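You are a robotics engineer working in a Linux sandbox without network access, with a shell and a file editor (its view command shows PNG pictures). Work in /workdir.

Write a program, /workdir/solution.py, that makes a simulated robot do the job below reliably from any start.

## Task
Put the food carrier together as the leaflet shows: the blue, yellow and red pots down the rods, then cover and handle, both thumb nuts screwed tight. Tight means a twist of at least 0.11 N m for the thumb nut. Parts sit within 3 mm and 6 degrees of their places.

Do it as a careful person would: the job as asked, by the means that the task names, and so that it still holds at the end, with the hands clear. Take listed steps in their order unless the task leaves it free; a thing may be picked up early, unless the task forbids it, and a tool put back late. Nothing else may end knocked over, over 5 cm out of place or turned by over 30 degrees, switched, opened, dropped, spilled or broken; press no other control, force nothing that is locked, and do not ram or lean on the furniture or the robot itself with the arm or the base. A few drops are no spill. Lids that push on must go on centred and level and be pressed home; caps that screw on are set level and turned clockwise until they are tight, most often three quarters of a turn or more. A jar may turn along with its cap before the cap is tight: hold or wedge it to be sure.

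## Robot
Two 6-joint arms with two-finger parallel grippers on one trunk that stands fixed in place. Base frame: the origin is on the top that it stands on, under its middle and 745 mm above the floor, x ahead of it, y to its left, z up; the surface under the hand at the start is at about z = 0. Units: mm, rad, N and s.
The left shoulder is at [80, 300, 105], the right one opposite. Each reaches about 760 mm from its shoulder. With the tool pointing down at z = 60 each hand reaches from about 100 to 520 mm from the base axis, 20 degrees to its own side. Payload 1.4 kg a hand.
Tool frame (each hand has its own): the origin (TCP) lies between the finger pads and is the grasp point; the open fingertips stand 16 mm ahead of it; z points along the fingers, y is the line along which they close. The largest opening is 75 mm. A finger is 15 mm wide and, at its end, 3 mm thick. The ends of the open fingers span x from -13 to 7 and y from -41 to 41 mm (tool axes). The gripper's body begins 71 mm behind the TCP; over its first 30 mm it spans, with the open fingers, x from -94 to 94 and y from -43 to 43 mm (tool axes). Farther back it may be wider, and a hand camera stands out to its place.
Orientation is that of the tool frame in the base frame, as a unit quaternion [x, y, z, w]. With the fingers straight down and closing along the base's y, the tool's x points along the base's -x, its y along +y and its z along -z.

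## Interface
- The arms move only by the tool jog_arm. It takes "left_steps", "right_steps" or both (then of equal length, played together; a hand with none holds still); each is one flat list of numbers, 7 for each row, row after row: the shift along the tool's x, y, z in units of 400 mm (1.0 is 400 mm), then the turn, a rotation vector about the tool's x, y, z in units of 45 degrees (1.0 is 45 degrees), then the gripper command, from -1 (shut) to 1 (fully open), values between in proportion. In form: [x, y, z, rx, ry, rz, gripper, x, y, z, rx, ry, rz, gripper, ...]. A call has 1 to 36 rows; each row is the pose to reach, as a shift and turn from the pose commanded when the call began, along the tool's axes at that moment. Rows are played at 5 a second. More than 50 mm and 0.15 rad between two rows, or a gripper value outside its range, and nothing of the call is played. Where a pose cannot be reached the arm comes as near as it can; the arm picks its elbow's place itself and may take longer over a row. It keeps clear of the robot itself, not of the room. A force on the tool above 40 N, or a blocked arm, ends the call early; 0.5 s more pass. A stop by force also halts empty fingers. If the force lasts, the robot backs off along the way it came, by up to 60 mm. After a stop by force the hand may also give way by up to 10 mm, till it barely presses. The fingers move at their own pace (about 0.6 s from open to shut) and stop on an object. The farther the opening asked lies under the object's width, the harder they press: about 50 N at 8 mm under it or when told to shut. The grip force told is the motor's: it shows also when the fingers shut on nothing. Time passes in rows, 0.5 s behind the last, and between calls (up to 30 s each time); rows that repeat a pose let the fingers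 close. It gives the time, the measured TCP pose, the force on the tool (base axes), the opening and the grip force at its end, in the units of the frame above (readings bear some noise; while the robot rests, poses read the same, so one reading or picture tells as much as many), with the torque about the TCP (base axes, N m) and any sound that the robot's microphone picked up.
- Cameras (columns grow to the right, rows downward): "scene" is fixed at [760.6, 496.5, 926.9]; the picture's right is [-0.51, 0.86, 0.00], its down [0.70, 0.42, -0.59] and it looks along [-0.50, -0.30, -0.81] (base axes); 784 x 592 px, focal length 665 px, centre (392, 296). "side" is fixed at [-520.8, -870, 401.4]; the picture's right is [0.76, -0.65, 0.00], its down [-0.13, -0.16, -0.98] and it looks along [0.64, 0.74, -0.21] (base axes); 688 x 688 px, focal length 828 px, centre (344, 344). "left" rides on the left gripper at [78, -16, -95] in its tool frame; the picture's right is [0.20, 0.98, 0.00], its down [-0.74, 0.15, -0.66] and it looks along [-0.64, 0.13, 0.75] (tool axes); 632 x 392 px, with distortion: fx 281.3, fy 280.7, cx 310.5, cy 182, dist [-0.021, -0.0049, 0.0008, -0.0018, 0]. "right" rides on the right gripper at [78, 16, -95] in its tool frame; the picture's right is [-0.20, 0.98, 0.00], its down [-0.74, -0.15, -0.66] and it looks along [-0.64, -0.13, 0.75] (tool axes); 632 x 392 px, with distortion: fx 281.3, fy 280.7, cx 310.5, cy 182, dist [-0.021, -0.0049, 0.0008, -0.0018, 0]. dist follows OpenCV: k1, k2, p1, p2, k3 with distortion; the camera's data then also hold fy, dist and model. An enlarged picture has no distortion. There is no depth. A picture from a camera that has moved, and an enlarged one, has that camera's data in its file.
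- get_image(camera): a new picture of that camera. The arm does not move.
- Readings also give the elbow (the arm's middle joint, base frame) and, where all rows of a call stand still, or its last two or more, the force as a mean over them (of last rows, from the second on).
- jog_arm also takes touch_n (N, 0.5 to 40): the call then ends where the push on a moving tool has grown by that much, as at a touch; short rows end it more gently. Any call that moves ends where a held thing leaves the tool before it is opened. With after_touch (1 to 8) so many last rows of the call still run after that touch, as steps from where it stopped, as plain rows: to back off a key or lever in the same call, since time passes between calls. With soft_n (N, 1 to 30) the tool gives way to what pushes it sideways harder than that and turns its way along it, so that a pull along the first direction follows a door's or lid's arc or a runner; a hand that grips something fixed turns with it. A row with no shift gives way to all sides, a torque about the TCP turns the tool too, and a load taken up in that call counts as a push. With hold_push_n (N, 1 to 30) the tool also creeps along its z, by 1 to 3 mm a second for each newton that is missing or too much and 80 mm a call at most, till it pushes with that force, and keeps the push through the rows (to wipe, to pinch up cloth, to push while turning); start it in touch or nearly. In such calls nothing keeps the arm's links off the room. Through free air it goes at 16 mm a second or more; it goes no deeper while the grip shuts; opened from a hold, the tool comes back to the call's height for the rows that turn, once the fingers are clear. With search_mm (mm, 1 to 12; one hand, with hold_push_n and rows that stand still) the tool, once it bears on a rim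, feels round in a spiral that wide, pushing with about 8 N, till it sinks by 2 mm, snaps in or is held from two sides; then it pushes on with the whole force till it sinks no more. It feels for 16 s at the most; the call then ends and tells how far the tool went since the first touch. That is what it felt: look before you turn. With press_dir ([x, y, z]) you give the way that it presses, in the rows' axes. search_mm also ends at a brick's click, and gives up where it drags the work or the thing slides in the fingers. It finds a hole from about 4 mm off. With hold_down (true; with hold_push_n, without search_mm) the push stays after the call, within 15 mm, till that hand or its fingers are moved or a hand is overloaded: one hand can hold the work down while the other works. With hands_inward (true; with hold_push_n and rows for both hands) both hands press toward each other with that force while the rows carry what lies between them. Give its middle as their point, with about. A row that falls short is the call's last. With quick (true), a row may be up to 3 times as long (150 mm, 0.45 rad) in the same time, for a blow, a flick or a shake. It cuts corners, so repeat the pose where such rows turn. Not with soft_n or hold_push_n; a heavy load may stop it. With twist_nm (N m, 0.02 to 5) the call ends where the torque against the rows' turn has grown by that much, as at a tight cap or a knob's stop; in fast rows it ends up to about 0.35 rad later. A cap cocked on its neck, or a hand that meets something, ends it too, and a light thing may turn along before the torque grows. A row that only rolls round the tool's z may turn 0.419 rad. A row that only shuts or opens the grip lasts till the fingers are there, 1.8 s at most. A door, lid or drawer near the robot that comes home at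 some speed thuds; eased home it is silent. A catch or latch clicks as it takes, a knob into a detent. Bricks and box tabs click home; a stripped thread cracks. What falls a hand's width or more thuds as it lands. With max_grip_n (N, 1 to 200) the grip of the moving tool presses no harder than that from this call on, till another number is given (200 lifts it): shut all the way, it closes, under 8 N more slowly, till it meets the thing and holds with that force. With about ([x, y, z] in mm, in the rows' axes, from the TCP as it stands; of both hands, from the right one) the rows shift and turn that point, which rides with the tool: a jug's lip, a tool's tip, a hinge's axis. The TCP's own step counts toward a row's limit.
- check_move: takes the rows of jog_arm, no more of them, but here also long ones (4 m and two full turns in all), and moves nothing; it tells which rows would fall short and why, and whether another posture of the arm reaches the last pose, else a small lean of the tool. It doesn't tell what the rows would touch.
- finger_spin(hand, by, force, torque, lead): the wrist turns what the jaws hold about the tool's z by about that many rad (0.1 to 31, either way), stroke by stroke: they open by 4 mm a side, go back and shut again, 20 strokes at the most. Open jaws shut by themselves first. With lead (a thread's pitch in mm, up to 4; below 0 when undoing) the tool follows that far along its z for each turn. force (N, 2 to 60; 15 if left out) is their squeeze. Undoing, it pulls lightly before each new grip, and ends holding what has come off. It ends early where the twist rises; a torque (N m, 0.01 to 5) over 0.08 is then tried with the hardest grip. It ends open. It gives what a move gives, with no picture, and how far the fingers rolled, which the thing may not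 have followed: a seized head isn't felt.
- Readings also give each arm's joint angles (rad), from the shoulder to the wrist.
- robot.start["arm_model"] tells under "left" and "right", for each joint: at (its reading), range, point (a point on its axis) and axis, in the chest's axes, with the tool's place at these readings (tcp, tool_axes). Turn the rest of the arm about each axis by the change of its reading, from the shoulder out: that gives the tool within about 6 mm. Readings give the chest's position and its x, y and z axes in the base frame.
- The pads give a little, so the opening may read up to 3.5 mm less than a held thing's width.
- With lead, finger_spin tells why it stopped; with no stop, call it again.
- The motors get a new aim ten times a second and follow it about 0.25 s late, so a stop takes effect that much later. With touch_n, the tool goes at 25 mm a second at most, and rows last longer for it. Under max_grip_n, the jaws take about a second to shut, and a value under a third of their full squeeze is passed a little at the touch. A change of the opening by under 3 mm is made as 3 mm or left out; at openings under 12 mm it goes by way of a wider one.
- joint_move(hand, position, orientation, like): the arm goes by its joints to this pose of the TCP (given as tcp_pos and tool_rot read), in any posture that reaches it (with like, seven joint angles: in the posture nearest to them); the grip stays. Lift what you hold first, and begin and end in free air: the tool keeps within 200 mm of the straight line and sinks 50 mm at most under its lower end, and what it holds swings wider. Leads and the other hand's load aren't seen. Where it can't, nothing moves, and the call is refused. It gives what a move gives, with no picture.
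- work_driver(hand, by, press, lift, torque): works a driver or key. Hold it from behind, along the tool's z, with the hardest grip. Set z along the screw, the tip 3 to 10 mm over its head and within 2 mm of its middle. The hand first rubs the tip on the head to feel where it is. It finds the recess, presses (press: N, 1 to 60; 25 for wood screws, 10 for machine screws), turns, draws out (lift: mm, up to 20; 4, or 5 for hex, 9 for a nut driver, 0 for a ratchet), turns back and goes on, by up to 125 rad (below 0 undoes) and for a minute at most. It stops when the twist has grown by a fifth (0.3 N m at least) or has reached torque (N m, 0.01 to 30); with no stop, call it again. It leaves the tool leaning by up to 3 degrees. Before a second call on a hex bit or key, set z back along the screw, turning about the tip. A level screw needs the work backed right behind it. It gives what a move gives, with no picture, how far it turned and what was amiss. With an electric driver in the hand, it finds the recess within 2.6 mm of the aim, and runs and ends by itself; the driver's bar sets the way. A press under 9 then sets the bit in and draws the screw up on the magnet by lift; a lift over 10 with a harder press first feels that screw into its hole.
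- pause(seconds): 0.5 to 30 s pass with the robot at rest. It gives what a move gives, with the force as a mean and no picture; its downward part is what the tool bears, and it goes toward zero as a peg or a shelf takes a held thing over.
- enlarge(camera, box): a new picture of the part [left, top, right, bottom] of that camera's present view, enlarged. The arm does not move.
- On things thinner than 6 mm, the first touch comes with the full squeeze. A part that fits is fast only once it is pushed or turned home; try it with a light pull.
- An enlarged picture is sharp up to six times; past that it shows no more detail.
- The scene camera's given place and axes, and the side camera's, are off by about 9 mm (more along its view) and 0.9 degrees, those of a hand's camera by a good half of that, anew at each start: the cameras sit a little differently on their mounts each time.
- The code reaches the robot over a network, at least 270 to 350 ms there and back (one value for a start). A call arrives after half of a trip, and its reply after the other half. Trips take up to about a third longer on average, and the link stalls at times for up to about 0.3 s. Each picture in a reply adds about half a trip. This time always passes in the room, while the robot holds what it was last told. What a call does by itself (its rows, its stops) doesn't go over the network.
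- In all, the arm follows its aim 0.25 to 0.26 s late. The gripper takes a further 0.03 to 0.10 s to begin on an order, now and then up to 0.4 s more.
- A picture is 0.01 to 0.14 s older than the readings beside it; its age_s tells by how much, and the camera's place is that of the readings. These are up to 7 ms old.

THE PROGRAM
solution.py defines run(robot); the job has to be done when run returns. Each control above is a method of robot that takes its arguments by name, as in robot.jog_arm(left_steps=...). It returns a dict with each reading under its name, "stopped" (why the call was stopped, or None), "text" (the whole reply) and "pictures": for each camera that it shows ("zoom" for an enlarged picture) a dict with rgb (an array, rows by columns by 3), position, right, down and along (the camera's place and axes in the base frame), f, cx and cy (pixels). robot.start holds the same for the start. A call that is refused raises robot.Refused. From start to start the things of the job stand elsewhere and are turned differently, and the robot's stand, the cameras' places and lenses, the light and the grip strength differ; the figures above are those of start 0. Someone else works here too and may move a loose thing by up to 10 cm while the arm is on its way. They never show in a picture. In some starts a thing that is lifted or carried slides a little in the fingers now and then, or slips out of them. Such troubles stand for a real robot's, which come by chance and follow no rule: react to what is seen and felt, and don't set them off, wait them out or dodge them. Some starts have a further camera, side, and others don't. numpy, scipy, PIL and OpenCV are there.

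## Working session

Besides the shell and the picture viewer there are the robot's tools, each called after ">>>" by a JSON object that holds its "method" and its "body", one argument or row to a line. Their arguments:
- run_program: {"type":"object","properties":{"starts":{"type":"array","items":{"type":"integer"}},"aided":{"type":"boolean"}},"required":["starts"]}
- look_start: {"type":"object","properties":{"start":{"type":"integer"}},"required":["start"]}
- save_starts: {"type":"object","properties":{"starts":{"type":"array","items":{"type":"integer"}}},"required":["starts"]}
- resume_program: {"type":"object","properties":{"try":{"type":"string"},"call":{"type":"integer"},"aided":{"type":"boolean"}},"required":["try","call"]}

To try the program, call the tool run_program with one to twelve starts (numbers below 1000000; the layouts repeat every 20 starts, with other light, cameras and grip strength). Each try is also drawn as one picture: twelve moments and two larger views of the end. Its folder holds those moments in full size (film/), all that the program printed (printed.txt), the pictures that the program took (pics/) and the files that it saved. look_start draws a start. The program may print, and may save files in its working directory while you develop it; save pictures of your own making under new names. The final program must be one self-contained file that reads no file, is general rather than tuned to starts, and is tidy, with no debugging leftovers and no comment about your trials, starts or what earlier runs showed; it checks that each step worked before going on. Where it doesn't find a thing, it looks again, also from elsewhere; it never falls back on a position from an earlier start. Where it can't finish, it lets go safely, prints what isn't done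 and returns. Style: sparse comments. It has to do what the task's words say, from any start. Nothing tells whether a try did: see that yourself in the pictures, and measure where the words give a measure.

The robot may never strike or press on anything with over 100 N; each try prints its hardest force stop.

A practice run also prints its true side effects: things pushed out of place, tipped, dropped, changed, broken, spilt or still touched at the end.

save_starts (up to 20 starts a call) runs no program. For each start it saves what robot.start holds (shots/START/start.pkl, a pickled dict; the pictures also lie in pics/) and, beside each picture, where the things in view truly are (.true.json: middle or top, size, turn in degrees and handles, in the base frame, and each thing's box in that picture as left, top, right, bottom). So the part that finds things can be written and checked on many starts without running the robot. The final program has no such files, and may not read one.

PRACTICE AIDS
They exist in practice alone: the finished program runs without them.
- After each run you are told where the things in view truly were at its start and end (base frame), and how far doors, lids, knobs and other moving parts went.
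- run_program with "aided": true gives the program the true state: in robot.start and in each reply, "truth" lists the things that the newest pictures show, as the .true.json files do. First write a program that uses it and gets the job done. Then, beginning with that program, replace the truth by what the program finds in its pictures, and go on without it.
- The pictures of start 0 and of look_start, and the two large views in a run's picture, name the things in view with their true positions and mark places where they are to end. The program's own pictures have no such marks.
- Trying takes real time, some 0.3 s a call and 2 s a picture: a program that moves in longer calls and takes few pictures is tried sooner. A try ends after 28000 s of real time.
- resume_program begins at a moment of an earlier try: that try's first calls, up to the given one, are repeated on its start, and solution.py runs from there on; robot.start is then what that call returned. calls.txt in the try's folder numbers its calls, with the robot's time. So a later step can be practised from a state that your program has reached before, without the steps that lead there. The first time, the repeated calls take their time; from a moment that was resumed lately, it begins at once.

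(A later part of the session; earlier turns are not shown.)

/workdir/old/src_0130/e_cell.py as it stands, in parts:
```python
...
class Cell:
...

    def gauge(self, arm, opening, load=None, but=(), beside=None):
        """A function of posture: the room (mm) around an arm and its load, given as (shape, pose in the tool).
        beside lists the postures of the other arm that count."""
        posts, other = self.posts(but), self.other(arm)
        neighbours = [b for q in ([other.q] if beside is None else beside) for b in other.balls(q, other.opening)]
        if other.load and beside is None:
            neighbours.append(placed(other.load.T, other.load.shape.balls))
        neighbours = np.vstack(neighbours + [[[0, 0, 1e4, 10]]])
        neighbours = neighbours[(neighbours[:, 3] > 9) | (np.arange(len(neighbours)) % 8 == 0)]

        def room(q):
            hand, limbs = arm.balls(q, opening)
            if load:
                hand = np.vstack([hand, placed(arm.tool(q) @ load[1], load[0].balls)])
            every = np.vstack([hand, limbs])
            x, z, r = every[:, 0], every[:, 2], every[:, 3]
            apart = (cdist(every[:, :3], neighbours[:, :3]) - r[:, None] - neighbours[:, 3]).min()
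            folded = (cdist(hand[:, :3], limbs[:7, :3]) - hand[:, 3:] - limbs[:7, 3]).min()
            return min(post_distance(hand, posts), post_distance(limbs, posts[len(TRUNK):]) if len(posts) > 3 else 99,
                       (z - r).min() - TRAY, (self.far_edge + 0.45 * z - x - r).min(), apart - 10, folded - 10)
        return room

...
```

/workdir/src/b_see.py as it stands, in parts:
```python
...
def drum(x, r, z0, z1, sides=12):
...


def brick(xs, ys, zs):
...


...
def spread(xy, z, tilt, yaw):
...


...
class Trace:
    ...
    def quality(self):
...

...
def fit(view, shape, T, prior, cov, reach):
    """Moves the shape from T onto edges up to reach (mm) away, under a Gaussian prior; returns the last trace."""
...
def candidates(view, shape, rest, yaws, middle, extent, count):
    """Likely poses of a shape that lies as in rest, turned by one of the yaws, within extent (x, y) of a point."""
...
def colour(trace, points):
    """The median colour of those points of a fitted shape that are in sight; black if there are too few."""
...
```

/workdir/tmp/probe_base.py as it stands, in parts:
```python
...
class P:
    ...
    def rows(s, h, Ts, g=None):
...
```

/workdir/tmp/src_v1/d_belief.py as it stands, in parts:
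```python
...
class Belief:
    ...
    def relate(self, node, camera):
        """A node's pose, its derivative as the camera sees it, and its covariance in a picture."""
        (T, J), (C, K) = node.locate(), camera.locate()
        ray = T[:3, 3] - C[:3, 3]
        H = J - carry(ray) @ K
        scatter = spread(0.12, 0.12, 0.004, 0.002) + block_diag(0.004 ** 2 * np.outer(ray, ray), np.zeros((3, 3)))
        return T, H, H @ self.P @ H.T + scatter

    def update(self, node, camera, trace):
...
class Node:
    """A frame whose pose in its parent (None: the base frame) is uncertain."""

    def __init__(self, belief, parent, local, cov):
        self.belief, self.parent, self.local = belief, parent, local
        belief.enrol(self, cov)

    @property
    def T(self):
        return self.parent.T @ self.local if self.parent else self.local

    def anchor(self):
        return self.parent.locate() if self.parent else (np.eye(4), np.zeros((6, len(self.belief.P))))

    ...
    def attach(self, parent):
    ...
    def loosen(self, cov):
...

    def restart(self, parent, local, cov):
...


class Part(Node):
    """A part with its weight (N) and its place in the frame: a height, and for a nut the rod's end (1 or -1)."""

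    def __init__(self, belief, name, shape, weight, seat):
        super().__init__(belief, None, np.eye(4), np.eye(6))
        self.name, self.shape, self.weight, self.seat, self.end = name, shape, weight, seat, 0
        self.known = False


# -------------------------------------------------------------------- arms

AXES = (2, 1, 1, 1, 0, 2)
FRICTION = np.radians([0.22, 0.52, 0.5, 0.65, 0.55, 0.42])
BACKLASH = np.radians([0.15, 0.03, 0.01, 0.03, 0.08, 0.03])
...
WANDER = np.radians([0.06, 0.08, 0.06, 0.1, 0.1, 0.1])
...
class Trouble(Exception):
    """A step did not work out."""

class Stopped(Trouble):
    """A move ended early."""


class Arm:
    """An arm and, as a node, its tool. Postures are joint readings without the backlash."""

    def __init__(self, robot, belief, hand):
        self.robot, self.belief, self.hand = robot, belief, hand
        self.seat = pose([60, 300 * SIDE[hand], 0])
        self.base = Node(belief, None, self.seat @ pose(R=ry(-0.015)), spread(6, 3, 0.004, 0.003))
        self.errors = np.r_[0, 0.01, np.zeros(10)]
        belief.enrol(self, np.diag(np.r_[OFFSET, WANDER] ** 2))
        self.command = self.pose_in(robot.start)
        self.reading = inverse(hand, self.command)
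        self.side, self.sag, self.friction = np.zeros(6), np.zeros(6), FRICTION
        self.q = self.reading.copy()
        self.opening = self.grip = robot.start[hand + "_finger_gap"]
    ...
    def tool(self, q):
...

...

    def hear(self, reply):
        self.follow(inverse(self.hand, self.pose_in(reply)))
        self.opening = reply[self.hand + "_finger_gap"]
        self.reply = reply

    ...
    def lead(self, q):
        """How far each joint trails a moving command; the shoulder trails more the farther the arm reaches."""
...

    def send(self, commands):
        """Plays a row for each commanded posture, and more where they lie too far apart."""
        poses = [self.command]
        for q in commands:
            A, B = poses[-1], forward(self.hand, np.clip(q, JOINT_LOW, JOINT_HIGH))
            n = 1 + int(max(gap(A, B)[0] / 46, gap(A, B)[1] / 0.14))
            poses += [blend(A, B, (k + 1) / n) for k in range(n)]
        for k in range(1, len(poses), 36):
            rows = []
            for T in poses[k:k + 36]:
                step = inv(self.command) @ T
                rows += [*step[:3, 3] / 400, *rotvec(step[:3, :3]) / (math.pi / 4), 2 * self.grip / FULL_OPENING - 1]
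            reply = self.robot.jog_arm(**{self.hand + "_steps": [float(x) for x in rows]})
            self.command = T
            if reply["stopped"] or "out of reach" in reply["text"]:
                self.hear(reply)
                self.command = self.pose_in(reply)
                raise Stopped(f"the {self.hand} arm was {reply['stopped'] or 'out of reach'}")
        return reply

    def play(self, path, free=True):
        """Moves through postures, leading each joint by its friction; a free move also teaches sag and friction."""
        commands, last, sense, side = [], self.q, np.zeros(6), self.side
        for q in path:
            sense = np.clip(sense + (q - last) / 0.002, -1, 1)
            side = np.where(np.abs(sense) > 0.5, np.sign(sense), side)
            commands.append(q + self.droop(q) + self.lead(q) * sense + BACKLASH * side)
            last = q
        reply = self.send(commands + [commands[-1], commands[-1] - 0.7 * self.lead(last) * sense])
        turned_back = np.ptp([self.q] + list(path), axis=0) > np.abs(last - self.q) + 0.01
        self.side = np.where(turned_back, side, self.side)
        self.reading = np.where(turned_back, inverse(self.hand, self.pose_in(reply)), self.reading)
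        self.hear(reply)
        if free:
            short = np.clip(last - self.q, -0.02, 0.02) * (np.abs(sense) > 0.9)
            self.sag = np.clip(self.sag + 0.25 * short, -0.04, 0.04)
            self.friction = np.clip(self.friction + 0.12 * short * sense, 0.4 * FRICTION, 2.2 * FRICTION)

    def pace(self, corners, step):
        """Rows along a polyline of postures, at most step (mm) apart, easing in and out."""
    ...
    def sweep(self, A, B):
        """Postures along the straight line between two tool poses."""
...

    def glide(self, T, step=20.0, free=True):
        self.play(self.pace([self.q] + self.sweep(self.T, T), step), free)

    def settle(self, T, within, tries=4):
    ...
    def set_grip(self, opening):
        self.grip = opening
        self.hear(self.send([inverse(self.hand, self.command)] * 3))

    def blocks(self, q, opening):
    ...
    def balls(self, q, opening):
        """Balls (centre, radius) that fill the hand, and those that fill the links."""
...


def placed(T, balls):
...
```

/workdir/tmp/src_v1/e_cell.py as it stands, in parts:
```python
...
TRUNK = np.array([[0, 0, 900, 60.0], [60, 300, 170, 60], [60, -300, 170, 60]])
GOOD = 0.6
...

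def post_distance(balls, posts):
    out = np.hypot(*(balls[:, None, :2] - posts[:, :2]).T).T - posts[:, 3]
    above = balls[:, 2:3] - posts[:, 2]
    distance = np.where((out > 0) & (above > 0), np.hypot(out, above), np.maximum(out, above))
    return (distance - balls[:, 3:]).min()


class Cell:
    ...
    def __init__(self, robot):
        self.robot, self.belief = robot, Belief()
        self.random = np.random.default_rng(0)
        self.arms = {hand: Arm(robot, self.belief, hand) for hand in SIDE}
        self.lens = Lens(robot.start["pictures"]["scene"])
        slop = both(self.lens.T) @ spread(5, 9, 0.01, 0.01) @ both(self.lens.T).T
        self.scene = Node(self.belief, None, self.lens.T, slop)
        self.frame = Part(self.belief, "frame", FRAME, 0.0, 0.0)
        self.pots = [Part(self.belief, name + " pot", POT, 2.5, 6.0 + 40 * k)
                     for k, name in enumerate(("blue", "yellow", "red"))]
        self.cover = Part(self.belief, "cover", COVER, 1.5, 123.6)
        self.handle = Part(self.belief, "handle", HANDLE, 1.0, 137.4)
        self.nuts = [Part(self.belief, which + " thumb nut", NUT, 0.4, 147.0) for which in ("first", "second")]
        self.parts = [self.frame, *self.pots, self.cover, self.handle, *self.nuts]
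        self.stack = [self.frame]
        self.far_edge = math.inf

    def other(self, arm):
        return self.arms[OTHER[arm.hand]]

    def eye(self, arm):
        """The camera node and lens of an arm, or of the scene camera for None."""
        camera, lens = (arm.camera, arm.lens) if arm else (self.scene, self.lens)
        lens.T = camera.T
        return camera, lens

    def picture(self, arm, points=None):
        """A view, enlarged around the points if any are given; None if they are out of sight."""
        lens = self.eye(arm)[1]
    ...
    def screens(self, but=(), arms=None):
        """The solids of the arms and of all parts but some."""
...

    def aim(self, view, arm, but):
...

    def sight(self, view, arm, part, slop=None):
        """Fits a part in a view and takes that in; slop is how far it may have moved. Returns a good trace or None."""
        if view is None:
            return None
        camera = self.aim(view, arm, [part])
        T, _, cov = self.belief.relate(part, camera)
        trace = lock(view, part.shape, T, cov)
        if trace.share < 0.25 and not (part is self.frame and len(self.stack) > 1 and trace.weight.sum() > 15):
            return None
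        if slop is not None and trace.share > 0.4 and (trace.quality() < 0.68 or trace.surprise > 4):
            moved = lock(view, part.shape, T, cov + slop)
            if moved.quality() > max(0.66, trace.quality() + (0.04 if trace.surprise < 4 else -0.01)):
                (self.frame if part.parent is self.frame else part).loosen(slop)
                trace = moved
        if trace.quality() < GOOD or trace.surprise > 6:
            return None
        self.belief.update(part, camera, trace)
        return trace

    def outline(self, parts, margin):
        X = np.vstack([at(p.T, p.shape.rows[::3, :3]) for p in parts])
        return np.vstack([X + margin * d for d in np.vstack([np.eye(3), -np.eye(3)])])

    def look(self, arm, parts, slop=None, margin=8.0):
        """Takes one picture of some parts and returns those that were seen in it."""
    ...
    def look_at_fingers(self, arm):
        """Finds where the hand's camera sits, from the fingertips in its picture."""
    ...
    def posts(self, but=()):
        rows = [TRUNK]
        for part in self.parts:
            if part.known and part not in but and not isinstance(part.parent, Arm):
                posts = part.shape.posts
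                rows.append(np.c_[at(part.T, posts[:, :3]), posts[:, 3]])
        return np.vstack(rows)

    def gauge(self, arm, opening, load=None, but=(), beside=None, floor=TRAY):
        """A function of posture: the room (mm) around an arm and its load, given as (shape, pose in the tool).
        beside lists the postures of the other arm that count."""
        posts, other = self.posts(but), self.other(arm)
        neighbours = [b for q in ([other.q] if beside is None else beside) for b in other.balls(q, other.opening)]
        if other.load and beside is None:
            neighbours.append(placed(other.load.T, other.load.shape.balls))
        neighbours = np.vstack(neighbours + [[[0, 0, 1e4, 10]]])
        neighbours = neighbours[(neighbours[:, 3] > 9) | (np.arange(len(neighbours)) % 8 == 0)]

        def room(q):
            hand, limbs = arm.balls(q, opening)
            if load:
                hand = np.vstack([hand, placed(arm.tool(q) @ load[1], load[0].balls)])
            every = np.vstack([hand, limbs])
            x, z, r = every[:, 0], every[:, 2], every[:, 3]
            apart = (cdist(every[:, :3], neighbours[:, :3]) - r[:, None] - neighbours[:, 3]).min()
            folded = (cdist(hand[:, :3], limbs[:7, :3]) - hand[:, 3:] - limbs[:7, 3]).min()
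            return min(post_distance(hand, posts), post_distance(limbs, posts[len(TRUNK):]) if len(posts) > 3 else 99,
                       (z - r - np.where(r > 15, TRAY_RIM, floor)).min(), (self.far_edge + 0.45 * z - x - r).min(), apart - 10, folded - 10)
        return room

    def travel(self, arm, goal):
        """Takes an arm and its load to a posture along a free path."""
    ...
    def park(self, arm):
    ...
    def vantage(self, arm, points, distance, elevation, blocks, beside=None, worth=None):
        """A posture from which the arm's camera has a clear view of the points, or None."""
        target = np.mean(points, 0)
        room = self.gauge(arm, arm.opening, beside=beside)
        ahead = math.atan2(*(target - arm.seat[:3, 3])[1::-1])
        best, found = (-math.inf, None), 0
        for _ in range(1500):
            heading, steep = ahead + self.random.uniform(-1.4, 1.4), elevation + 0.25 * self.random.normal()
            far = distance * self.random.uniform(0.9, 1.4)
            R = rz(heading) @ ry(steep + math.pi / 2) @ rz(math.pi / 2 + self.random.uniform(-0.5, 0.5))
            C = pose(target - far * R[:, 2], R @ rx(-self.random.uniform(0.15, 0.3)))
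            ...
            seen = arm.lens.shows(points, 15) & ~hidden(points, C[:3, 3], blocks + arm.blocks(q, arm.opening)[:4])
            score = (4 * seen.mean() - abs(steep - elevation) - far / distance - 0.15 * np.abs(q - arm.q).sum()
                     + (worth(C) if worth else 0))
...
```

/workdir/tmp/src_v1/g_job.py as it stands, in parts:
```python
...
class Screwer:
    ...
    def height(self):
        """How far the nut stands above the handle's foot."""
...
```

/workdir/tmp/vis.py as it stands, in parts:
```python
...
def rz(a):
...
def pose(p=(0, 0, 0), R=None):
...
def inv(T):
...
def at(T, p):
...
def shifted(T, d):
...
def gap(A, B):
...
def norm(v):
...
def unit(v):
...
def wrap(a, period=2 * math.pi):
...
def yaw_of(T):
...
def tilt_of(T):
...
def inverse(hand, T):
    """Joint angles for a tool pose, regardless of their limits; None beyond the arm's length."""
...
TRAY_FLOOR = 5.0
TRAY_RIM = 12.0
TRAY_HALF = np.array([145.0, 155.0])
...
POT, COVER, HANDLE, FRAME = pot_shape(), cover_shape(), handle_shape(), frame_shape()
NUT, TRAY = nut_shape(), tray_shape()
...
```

View /workdir/tmp/a.png

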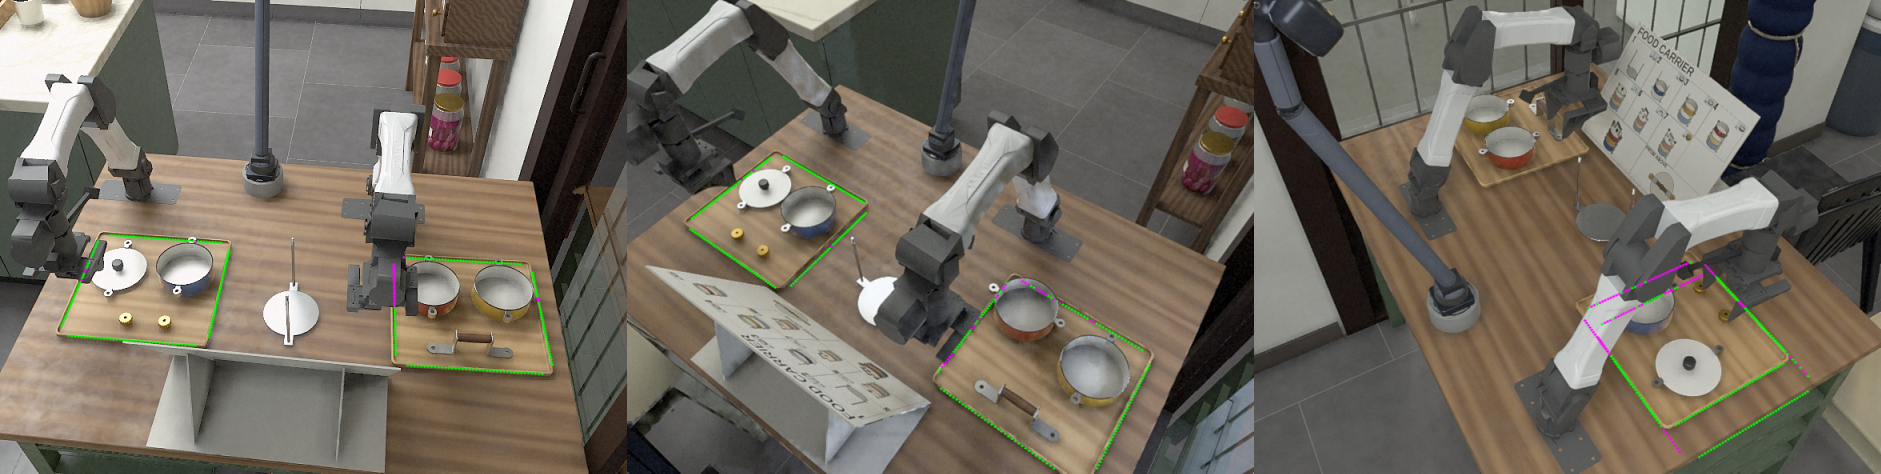

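```bash
cd /workdir && python3 - <<'E'
p='/workdir/src/d_belief.py'; s=open(p).read()
s=s.replace('''        scatter = spread(0.12, 0.12, 0.004, 0.002) + block_diag(0.004 ** 2 * np.outer(ray, ray), np.zeros((3, 3)))
''','''        scatter = spread(0.12, 0.12, node.blur, node.blur / 2)
        scatter[:3, :3] += node.blur ** 2 * np.outer(ray, ray)
''')
s=s.replace('''    """A frame whose pose in its parent (None: the base frame) is uncertain."""

''','''    """A frame whose pose in its parent (None: the base frame) is uncertain."""

    blur = 0.004

''')
a=s.index("class Part(Node)"); b=s.index("# -------------------------------------------------------------------- arms")
s=s[:a]+'''class Part(Node):
    """A part with its weight (N) and its place in the frame: a height, and for a nut the rod's end (1 or -1)."""

    def __init__(self, belief, name, shape, weight, seat, end=0):
        super().__init__(belief, None, pose([360, 150, 0]), np.eye(6))
        self.name, self.shape, self.weight, self.seat, self.end = name, shape, weight, seat, end
        self.blur = 0.8 / shape.size
        self.floor = 0.0 if shape is FRAME else TRAY_FLOOR
        self.known = self.fallen = False
        self.tint = 0.0


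'''+s[b:]
s=s.replace('''    """An arm and, as a node, its tool. Postures are joint readings without the backlash."""

''','''    """An arm and, as a node, its tool. Postures are joint readings without the backlash."""

    blur = Node.blur

''')
s=s.replace('''    def hear(self, reply):''','''    def loosen(self):
        wander = slice(self.slot.start + 6, self.slot.stop)
        self.belief.P[wander, wander] += np.diag((2 * WANDER) ** 2)

    def hear(self, reply):''')
s=s.replace('''    def send(self, commands):
        """Plays a row for each commanded posture, and more where they lie too far apart."""
        poses = [self.command]
''','''    def send(self, commands, grip=None):
        """Sets the grip if one is given, then plays a row for each posture, and more where they lie too far apart."""
        poses = [self.command]
        if grip is not None:
            self.grip = grip
            poses *= 3
''')
s=s.replace('''            reply = self.robot.jog_arm(**{self.hand + "_steps": [float(x) for x in rows]})
''','''            try:
                reply = self.robot.jog_arm(**{self.hand + "_steps": [float(x) for x in rows]})
            except self.robot.Refused as refusal:
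                raise Trouble(f"a move was refused: {refusal}") from None
''')
s=s.replace('''raise Stopped(f"the {self.hand} arm was {reply['stopped'] or 'out of reach'}")''','''raise Trouble(f"the {self.hand} arm was {reply['stopped'] or 'out of reach'}")''')
s=s.replace('''

class Stopped(Trouble):
    """A move ended early."""
''','')
s=s.replace("def play(self, path, free=True):","def play(self, path, free=True, grip=None):")
s=s.replace("commands[-1] - 0.7 * self.lead(last) * sense])","commands[-1] - 0.7 * self.lead(last) * sense], grip)")
s=s.replace('''    def glide(self, T, step=20.0, free=True):
        self.play(self.pace([self.q] + self.sweep(self.T, T), step), free)
''','''    def glide(self, T, step=20.0, free=True, grip=None):
        self.play(self.pace([self.q] + self.sweep(self.T, T), step), free, grip)
''')
s=s.replace('''        self.grip = opening
        self.hear(self.send([inverse(self.hand, self.command)] * 3))
''','''        self.hear(self.send([], opening))
''')
open(p,'w').write(s)

p='/workdir/src/e_cell.py'; s=open(p).read()
s=s.replace('''def post_distance(balls, posts):''','''def slid_to(T, eye, z):
    """A pose moved along the line of sight to a height."""
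    ray = T[:3, 3] - eye
    return shifted(T, ray * (z - T[2, 3]) / ray[2])


def rim_distance(tray, points):
    """How far points lie outside the crest of a tray's rim."""
    return (np.abs((points[..., :2] - tray[:2, 3]) @ tray[:2, :2]) - TRAY_HALF + 4).max(-1)


def post_distance(balls, posts):''')
s=s.replace('''        self.pots = [Part(self.belief, name + " pot", POT, 2.5, 6.0 + 40 * k)
                     for k, name in enumerate(("blue", "yellow", "red"))]
''','''        self.pots = [Part(self.belief, "pot", POT, 2.5, 6.0) for _ in range(3)]
''')
s=s.replace('''        self.nuts = [Part(self.belief, which + " thumb nut", NUT, 0.4, 147.0) for which in ("first", "second")]
''','''        self.nuts = [Part(self.belief, which + " thumb nut", NUT, 0.4, 147.0, end)
                     for which, end in (("first", 1), ("second", -1))]
''')
s=s.replace('''        self.far_edge = math.inf

''','''        self.far_edge = math.inf
        self.trays_seen = []

    @property
    def trays(self):
        """The trays' poses. They are kept as the scene camera saw them, so they improve along with its own."""
        seen = [slid_to(self.scene.T @ T, self.scene.T[:3, 3], 0.0) for T in self.trays_seen]
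        return [pose(T[:3, 3], rz(yaw_of(T))) for T in seen]

    def floor_at(self, point):
        return TRAY_FLOOR * any(rim_distance(tray, point) < 0 for tray in self.trays)

''')
s=s.replace('''                (self.frame if part.parent is self.frame else part).loosen(slop)
                trace = moved
''','''                (self.frame if part.parent is self.frame else part).loosen(slop)
                if arm and part.parent is not arm:
                    arm.loosen()
                trace = moved
''')
s=s.replace('''                posts = part.shape.posts
                rows.append(np.c_[at(part.T, posts[:, :3]), posts[:, 3]])
''','''                if tilt_of(part.T) < 0.3:
                    rows.append(placed(part.T, part.shape.posts))
                else:
                    rows.append(placed(part.T, part.shape.balls) + np.outer(part.shape.balls[:, 3], [0, 0, 1, 0]))
''')
s=s.replace("def gauge(self, arm, opening, load=None, but=(), beside=None, floor=TRAY):","def gauge(self, arm, opening, load=None, but=(), beside=None):")
s=s.replace("        posts, other = self.posts(but), self.other(arm)\n","        posts, trays, other = self.posts(but), self.trays, self.other(arm)\n")
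s=s.replace('''            return min(post_distance(hand, posts), post_distance(limbs, posts[len(TRUNK):]) if len(posts) > 3 else 99,
                       (z - r - np.where(r > 15, TRAY_RIM, floor)).min(), (self.far_edge + 0.45 * z - x - r).min(), apart - 10, folded - 10)
''','''            ground = z + 2 * (r < 15)
            for out in (rim_distance(tray, every) for tray in trays):
                ground = np.minimum(ground - TRAY_FLOOR * (out < 0), np.hypot(out, z - TRAY_RIM + 6) - 7)
            return min(post_distance(hand, posts), post_distance(limbs, posts[len(TRUNK):]) if len(posts) > 3 else 99,
                       (ground - r).min(), (self.far_edge + 0.45 * z - x - r).min(), apart - 10, folded - 10)
''')
s=s.replace('''        best, found = (-math.inf, None), 0
        for _ in range(1500):
            heading, steep = ahead + self.random.uniform(-1.4, 1.4), elevation + 0.25 * self.random.normal()
''','''        best, found = (-math.inf, None), 0
        for _ in range(2500):
            heading, steep = ahead + self.random.uniform(-1.4, 1.4), max(0.3, elevation + 0.25 * self.random.normal())
''')
s=s.replace('''            score = (4 * seen.mean()''','''            if seen.mean() < 0.35:
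                continue
            score = (4 * seen.mean()''')
open(p,'w').write(s)
E
cat > src/f_find.py <<'E'


# ----------------------------------------------------------- finding things

TABLE = np.array([360.0, 0.0]), (240, 750)
NUDGED = spread(8, 0, 0, 0.08)
TOUCHED = spread(0.6, 0, 0, 0.008)
SLID = spread(3, 3, 0.06, 0.06)
SEATED = spread(0.5, 0.4, 0.003, 0.007)


def tint_of(trace):
    """Green over red in a pot's wall: highest for blue, lowest for red."""
    eye = at(inv(trace.T), trace.view.T[:3, 3])
    wall = np.array(drum(0, 60.3, 16, 25, 72))
    r, g, _ = colour(trace, wall[wall[:, :2] @ unit(eye[:2]) > 48])
    return g / r


def plausible(trace):
    """Whether a fit is good and the colours inside it agree with its shape."""
    if trace.quality() < GOOD or trace.share < 0.45:
        return False
    if trace.shape is COVER:
        return colour(trace, drum(0, 12.2, 19, 24)).sum() < 0.6 * colour(trace, drum(0, 35, 9.5, 9.5)).sum()
    if trace.shape is NUT:
        faces = colour(trace, drum(0, 10, 4.5, 16.3, 16)), colour(trace, drum(0, 13.2, 9, 12, 24))
        blue = [b / r for r, _, b in faces if r > 1]
        return bool(blue) and max(blue) < 0.82 and min(blue) < 0.38
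    return True


def rest_of(shape, T):
    """Which of its rests a shape is nearest to."""
    return int(np.argmin([abs(tilt_of(T) - tilt_of(rest)) for rest, _ in shape.rests]))


def lying(part, T, doubt=60.0):
    """Starts a part's estimate afresh: at rest on a top, within doubt of T."""
    rise, tilt = (3.0, 0.05) if part.fallen else (0.3 if part.shape is FRAME else 1.0, 0.002)
    part.restart(None, T, spread(doubt, rise, tilt, 0 if part.shape is NUT and abs(T[2, 2]) > 0.7 else 0.3))


def matches(cell, view, camera, part, middle, extent, count):
    """The plausible fits of a missing part in a view, in any rest that it may have, best first."""
    traces, before = [], part.local
    floor = cell.floor_at(middle) if part.fallen else part.floor
    for rest, yaws in part.shape.rests[:None if part.fallen else 1]:
        for T in candidates(view, part.shape, rest, yaws, np.r_[middle, floor], extent, count):
            lying(part, T)
            traces.append(fit(view, part.shape, T, T, cell.belief.relate(part, camera)[2], 4.0))
            traces[-1].start = T
    lying(part, before)
    return sorted(filter(plausible, traces), key=lambda trace: -trace.quality())


def discover(cell, arm, middle, extent):
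    """Searches one camera's picture of a region for the parts whose places are not known."""
    missing = [p for p in cell.parts if not p.known]
    corners = np.array(brick(*[(c - e - 60, c, c + e + 60) for c, e in zip(middle, extent)], (0, 60)))
    view = cell.picture(arm, corners if max(extent) < 300 else None)
    if view is None:
        return
    camera = cell.aim(view, arm, ())
    finds = [trace for probe in {p.shape: p for p in missing}.values()
             for trace in matches(cell, view, camera, probe, middle, extent, 8)]
    for find in sorted(finds, key=lambda trace: -trace.quality()):
        wanted = [p for p in missing if not p.known and p.shape is find.shape]
        T = slid_to(camera.T @ inv(view.T) @ find.T, camera.T[:3, 3], find.start[2, 3])
        inside = placed(T, find.shape.posts) * [1, 1, 0, 0]
        if not wanted or post_distance(inside[:1] if wanted[0].fallen else inside, cell.posts()) < 0:
            continue
        close = cell.picture(arm, around(at(T, find.shape.rows[::3, :3]), 14))
        if close is None:
            continue
        cell.aim(close, arm, ())
        centre = at(T, find.shape.rows[:, :3].mean(0))[:2]
        for trace in matches(cell, close, camera, wanted[0], centre, (35, 35), 2)[:1]:
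            if trace.quality() > 0.66:
                tint = tint_of(trace) if trace.shape is POT else 0.0
                part = min(wanted, key=lambda p: abs(p.tint - tint))
                lying(part, trace.start)
                cell.belief.update(part, camera, trace)
                part.known, part.tint = True, part.tint or tint


def survey(cell, wanted):
    """Looks for missing parts, first near their last places, with the scene camera and then with the hands."""
    for arm in cell.arms.values():
        cell.park(arm)
    near = wanted[0].T[:2, 3]
    patches = sorted((np.array([x, y]) for x in (400, 200) for y in range(-500, 701, 200)), key=lambda p: norm(p - near))
    views = [(None, near, (150, 150))] * (len(wanted) == 1) + [(None, *TABLE)]
    free = [arm for arm in cell.arms.values() if not arm.load]
    for middle in [near] + patches:
        views.append((min(free, key=lambda a: abs(a.seat[1, 3] - middle[1])), middle, (150, 150)))
    for arm, middle, extent in views:
        if arm:
            q = cell.vantage(arm, at(pose([*middle, 20]), brick((-100, 100), (-100, 100), (0,))), 340, 1.0, [])
            if q is None:
                continue
            cell.park(cell.other(arm))
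            cell.travel(arm, q)
        discover(cell, arm, middle, extent)
        if all(p.known for p in wanted):
            return
    raise Trouble("cannot find the " + ", ".join(p.name for p in wanted if not p.known))


def find_trays(cell):
    """Takes for trays the best outlines that have parts on them and none across their rims."""
    view = cell.picture(None)
    cell.aim(view, None, ())
    loose = [p for p in cell.parts if p is not cell.frame]
    cov = spread(30, 6, 0.015, 0.1)
    traces = [fit(view, TRAY, T, T, cov, 8.0) for T in candidates(view, TRAY, *TRAY.rests[0], np.r_[TABLE[0], 0], TABLE[1], 24)]
    for trace in sorted(traces, key=lambda t: -t.quality()):
        T = slid_to(trace.T, view.T[:3, 3], 0.0)
        out = [rim_distance(T, placed(p.T, p.shape.posts)) for p in loose]
        held = [p for p, d in zip(loose, out) if d.max() < 0]
        if trace.quality() > 0.5 and held and all(d.max() < 0 or d.min() > 60 for d in out):
            cell.trays_seen.append(inv(view.T) @ T)
            loose = [p for p in loose if p not in held]


def take_stock(cell):
    """Finds everything, tells the pots apart and notes how far the table is free."""
    for arm in cell.arms.values():
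        arm.play(arm.pace([arm.q, arm.q + [0, -0.25, 0, 0.1, 0, 0]], 20.0))
    cell.far_edge = max(arm.T[0, 3] for arm in cell.arms.values()) + 80
    survey(cell, cell.parts)
    cell.far_edge = max(p.T[0, 3] + p.shape.posts[0, 3] for p in cell.parts) + 30
    cell.pots.sort(key=lambda pot: -pot.tint)
    for k, (pot, name) in enumerate(zip(cell.pots, ("blue pot", "yellow pot", "red pot"))):
        pot.name, pot.seat = name, 6.0 + 40 * k
    for arm in cell.arms.values():
        cell.park(arm)
    find_trays(cell)


def inspect(cell, arm, part):
    """Looks at a loose part from close by, searching for it anew if it has gone."""
    for _ in range(3):
        if not part.known:
            survey(cell, [part])
        points = at(part.T, part.shape.rows[::6, :3])
        points = points[points[:, 2] >= np.percentile(points[:, 2], 20)]
        q = cell.vantage(arm, points, 330 if part.shape is FRAME else 230, 0.9, cell.screens([part], [cell.other(arm)]))
        if q is None:
            break
        cell.travel(arm, q)
        cell.look_at_fingers(arm)
        if not part.fallen and cell.look(arm, [part], NUDGED):
            return
        part.known, before = False, part.T
        discover(cell, arm, before[:2, 3], (120, 120))
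        if part.known and gap(part.T, before)[0] < 40:
            cell.look(None, [part])
            return
    raise Trouble(f"cannot get a close look at the {part.name}")


def find_carrier(cell):
    """Finds the carrier again, by the topmost round part on it."""
    for arm in cell.arms.values():
        cell.park(arm)
    top, before = cell.stack[:5][-1], cell.frame.T
    riders = [p for p in cell.parts if p.parent is cell.frame or p is cell.frame]
    seat = inv(before) @ top.T
    others = [p for p in riders if p is not top]
    cell.parts = [p for p in cell.parts if p not in others]
    top.attach(None)
    top.known, top.fallen, top.floor = False, False, top.seat
    try:
        survey(cell, [top])
    finally:
        cell.parts += others
        found = top.T @ inv(seat)
        turn_by = wrap(yaw_of(found) - yaw_of(before), math.pi)
        lying(cell.frame, pose([*found[:2, 3], 0], rz(yaw_of(before) + turn_by)), 4.0)
        if top is not cell.frame:
            top.restart(cell.frame, seat, SEATED)
        top.known = True
    cell.look(None, cell.stack[::-1], NUDGED)
E
python3 - <<'E'
p='/workdir/src/e_cell.py'; s=open(p).read()
s=s.replace('''    def outline(self, parts, margin):
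        X = np.vstack([at(p.T, p.shape.rows[::3, :3]) for p in parts])
        return np.vstack([X + margin * d for d in np.vstack([np.eye(3), -np.eye(3)])])
''','''    def outline(self, parts, margin):
        return around(np.vstack([at(p.T, p.shape.rows[::3, :3]) for p in parts]), margin)
''')
s=s.replace('''def slid_to(''','''def around(points, margin):
    return np.vstack([points + margin * d for d in np.vstack([np.eye(3), -np.eye(3)])])


def slid_to(''')
open(p,'w').write(s)
E
grep -h "colour" runs/023_start*/printed.txt | head -20
```

```text
   12   colour blue pot [1.   0.97 1.11] 33.0
   32   colour red pot [1.   0.5  0.28] 94.5
   32   colour yellow pot [1.   0.75 0.27] 64.0
   32   colour red pot [1.   0.48 0.28] 100.0
   32   colour yellow pot [1.   0.72 0.22] 58.0
   12   colour yellow pot [1.   0.74 0.24] 103.5
   12   colour red pot [1.   0.49 0.28] 89.0
   12   colour blue pot [1.   1.09 1.43] 35.0
   12   colour red pot [1.   0.35 0.19] 77.5
   12   colour yellow pot [1.   0.74 0.2 ] 80.0
   21   colour red pot [1.  0.5 0.3] 82.0
   31   colour red pot [1.   0.66 0.4 ] 102.0
   40   colour blue pot [1.   0.88 0.95] 60.5
   40   colour blue pot [1.   0.88 0.94] 60.5
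   13   colour red pot [1.   0.68 0.22] 74.0
   13   colour red pot [1.   0.48 0.24] 67.5
   13   colour blue pot [1.   1.02 1.35] 27.0
   25   colour blue pot [1.   0.88 0.92] 51.0
   34   colour red pot [1.   0.53 0.32] 120.0
   34   colour yellow pot [1.   0.74 0.25] 77.5
```

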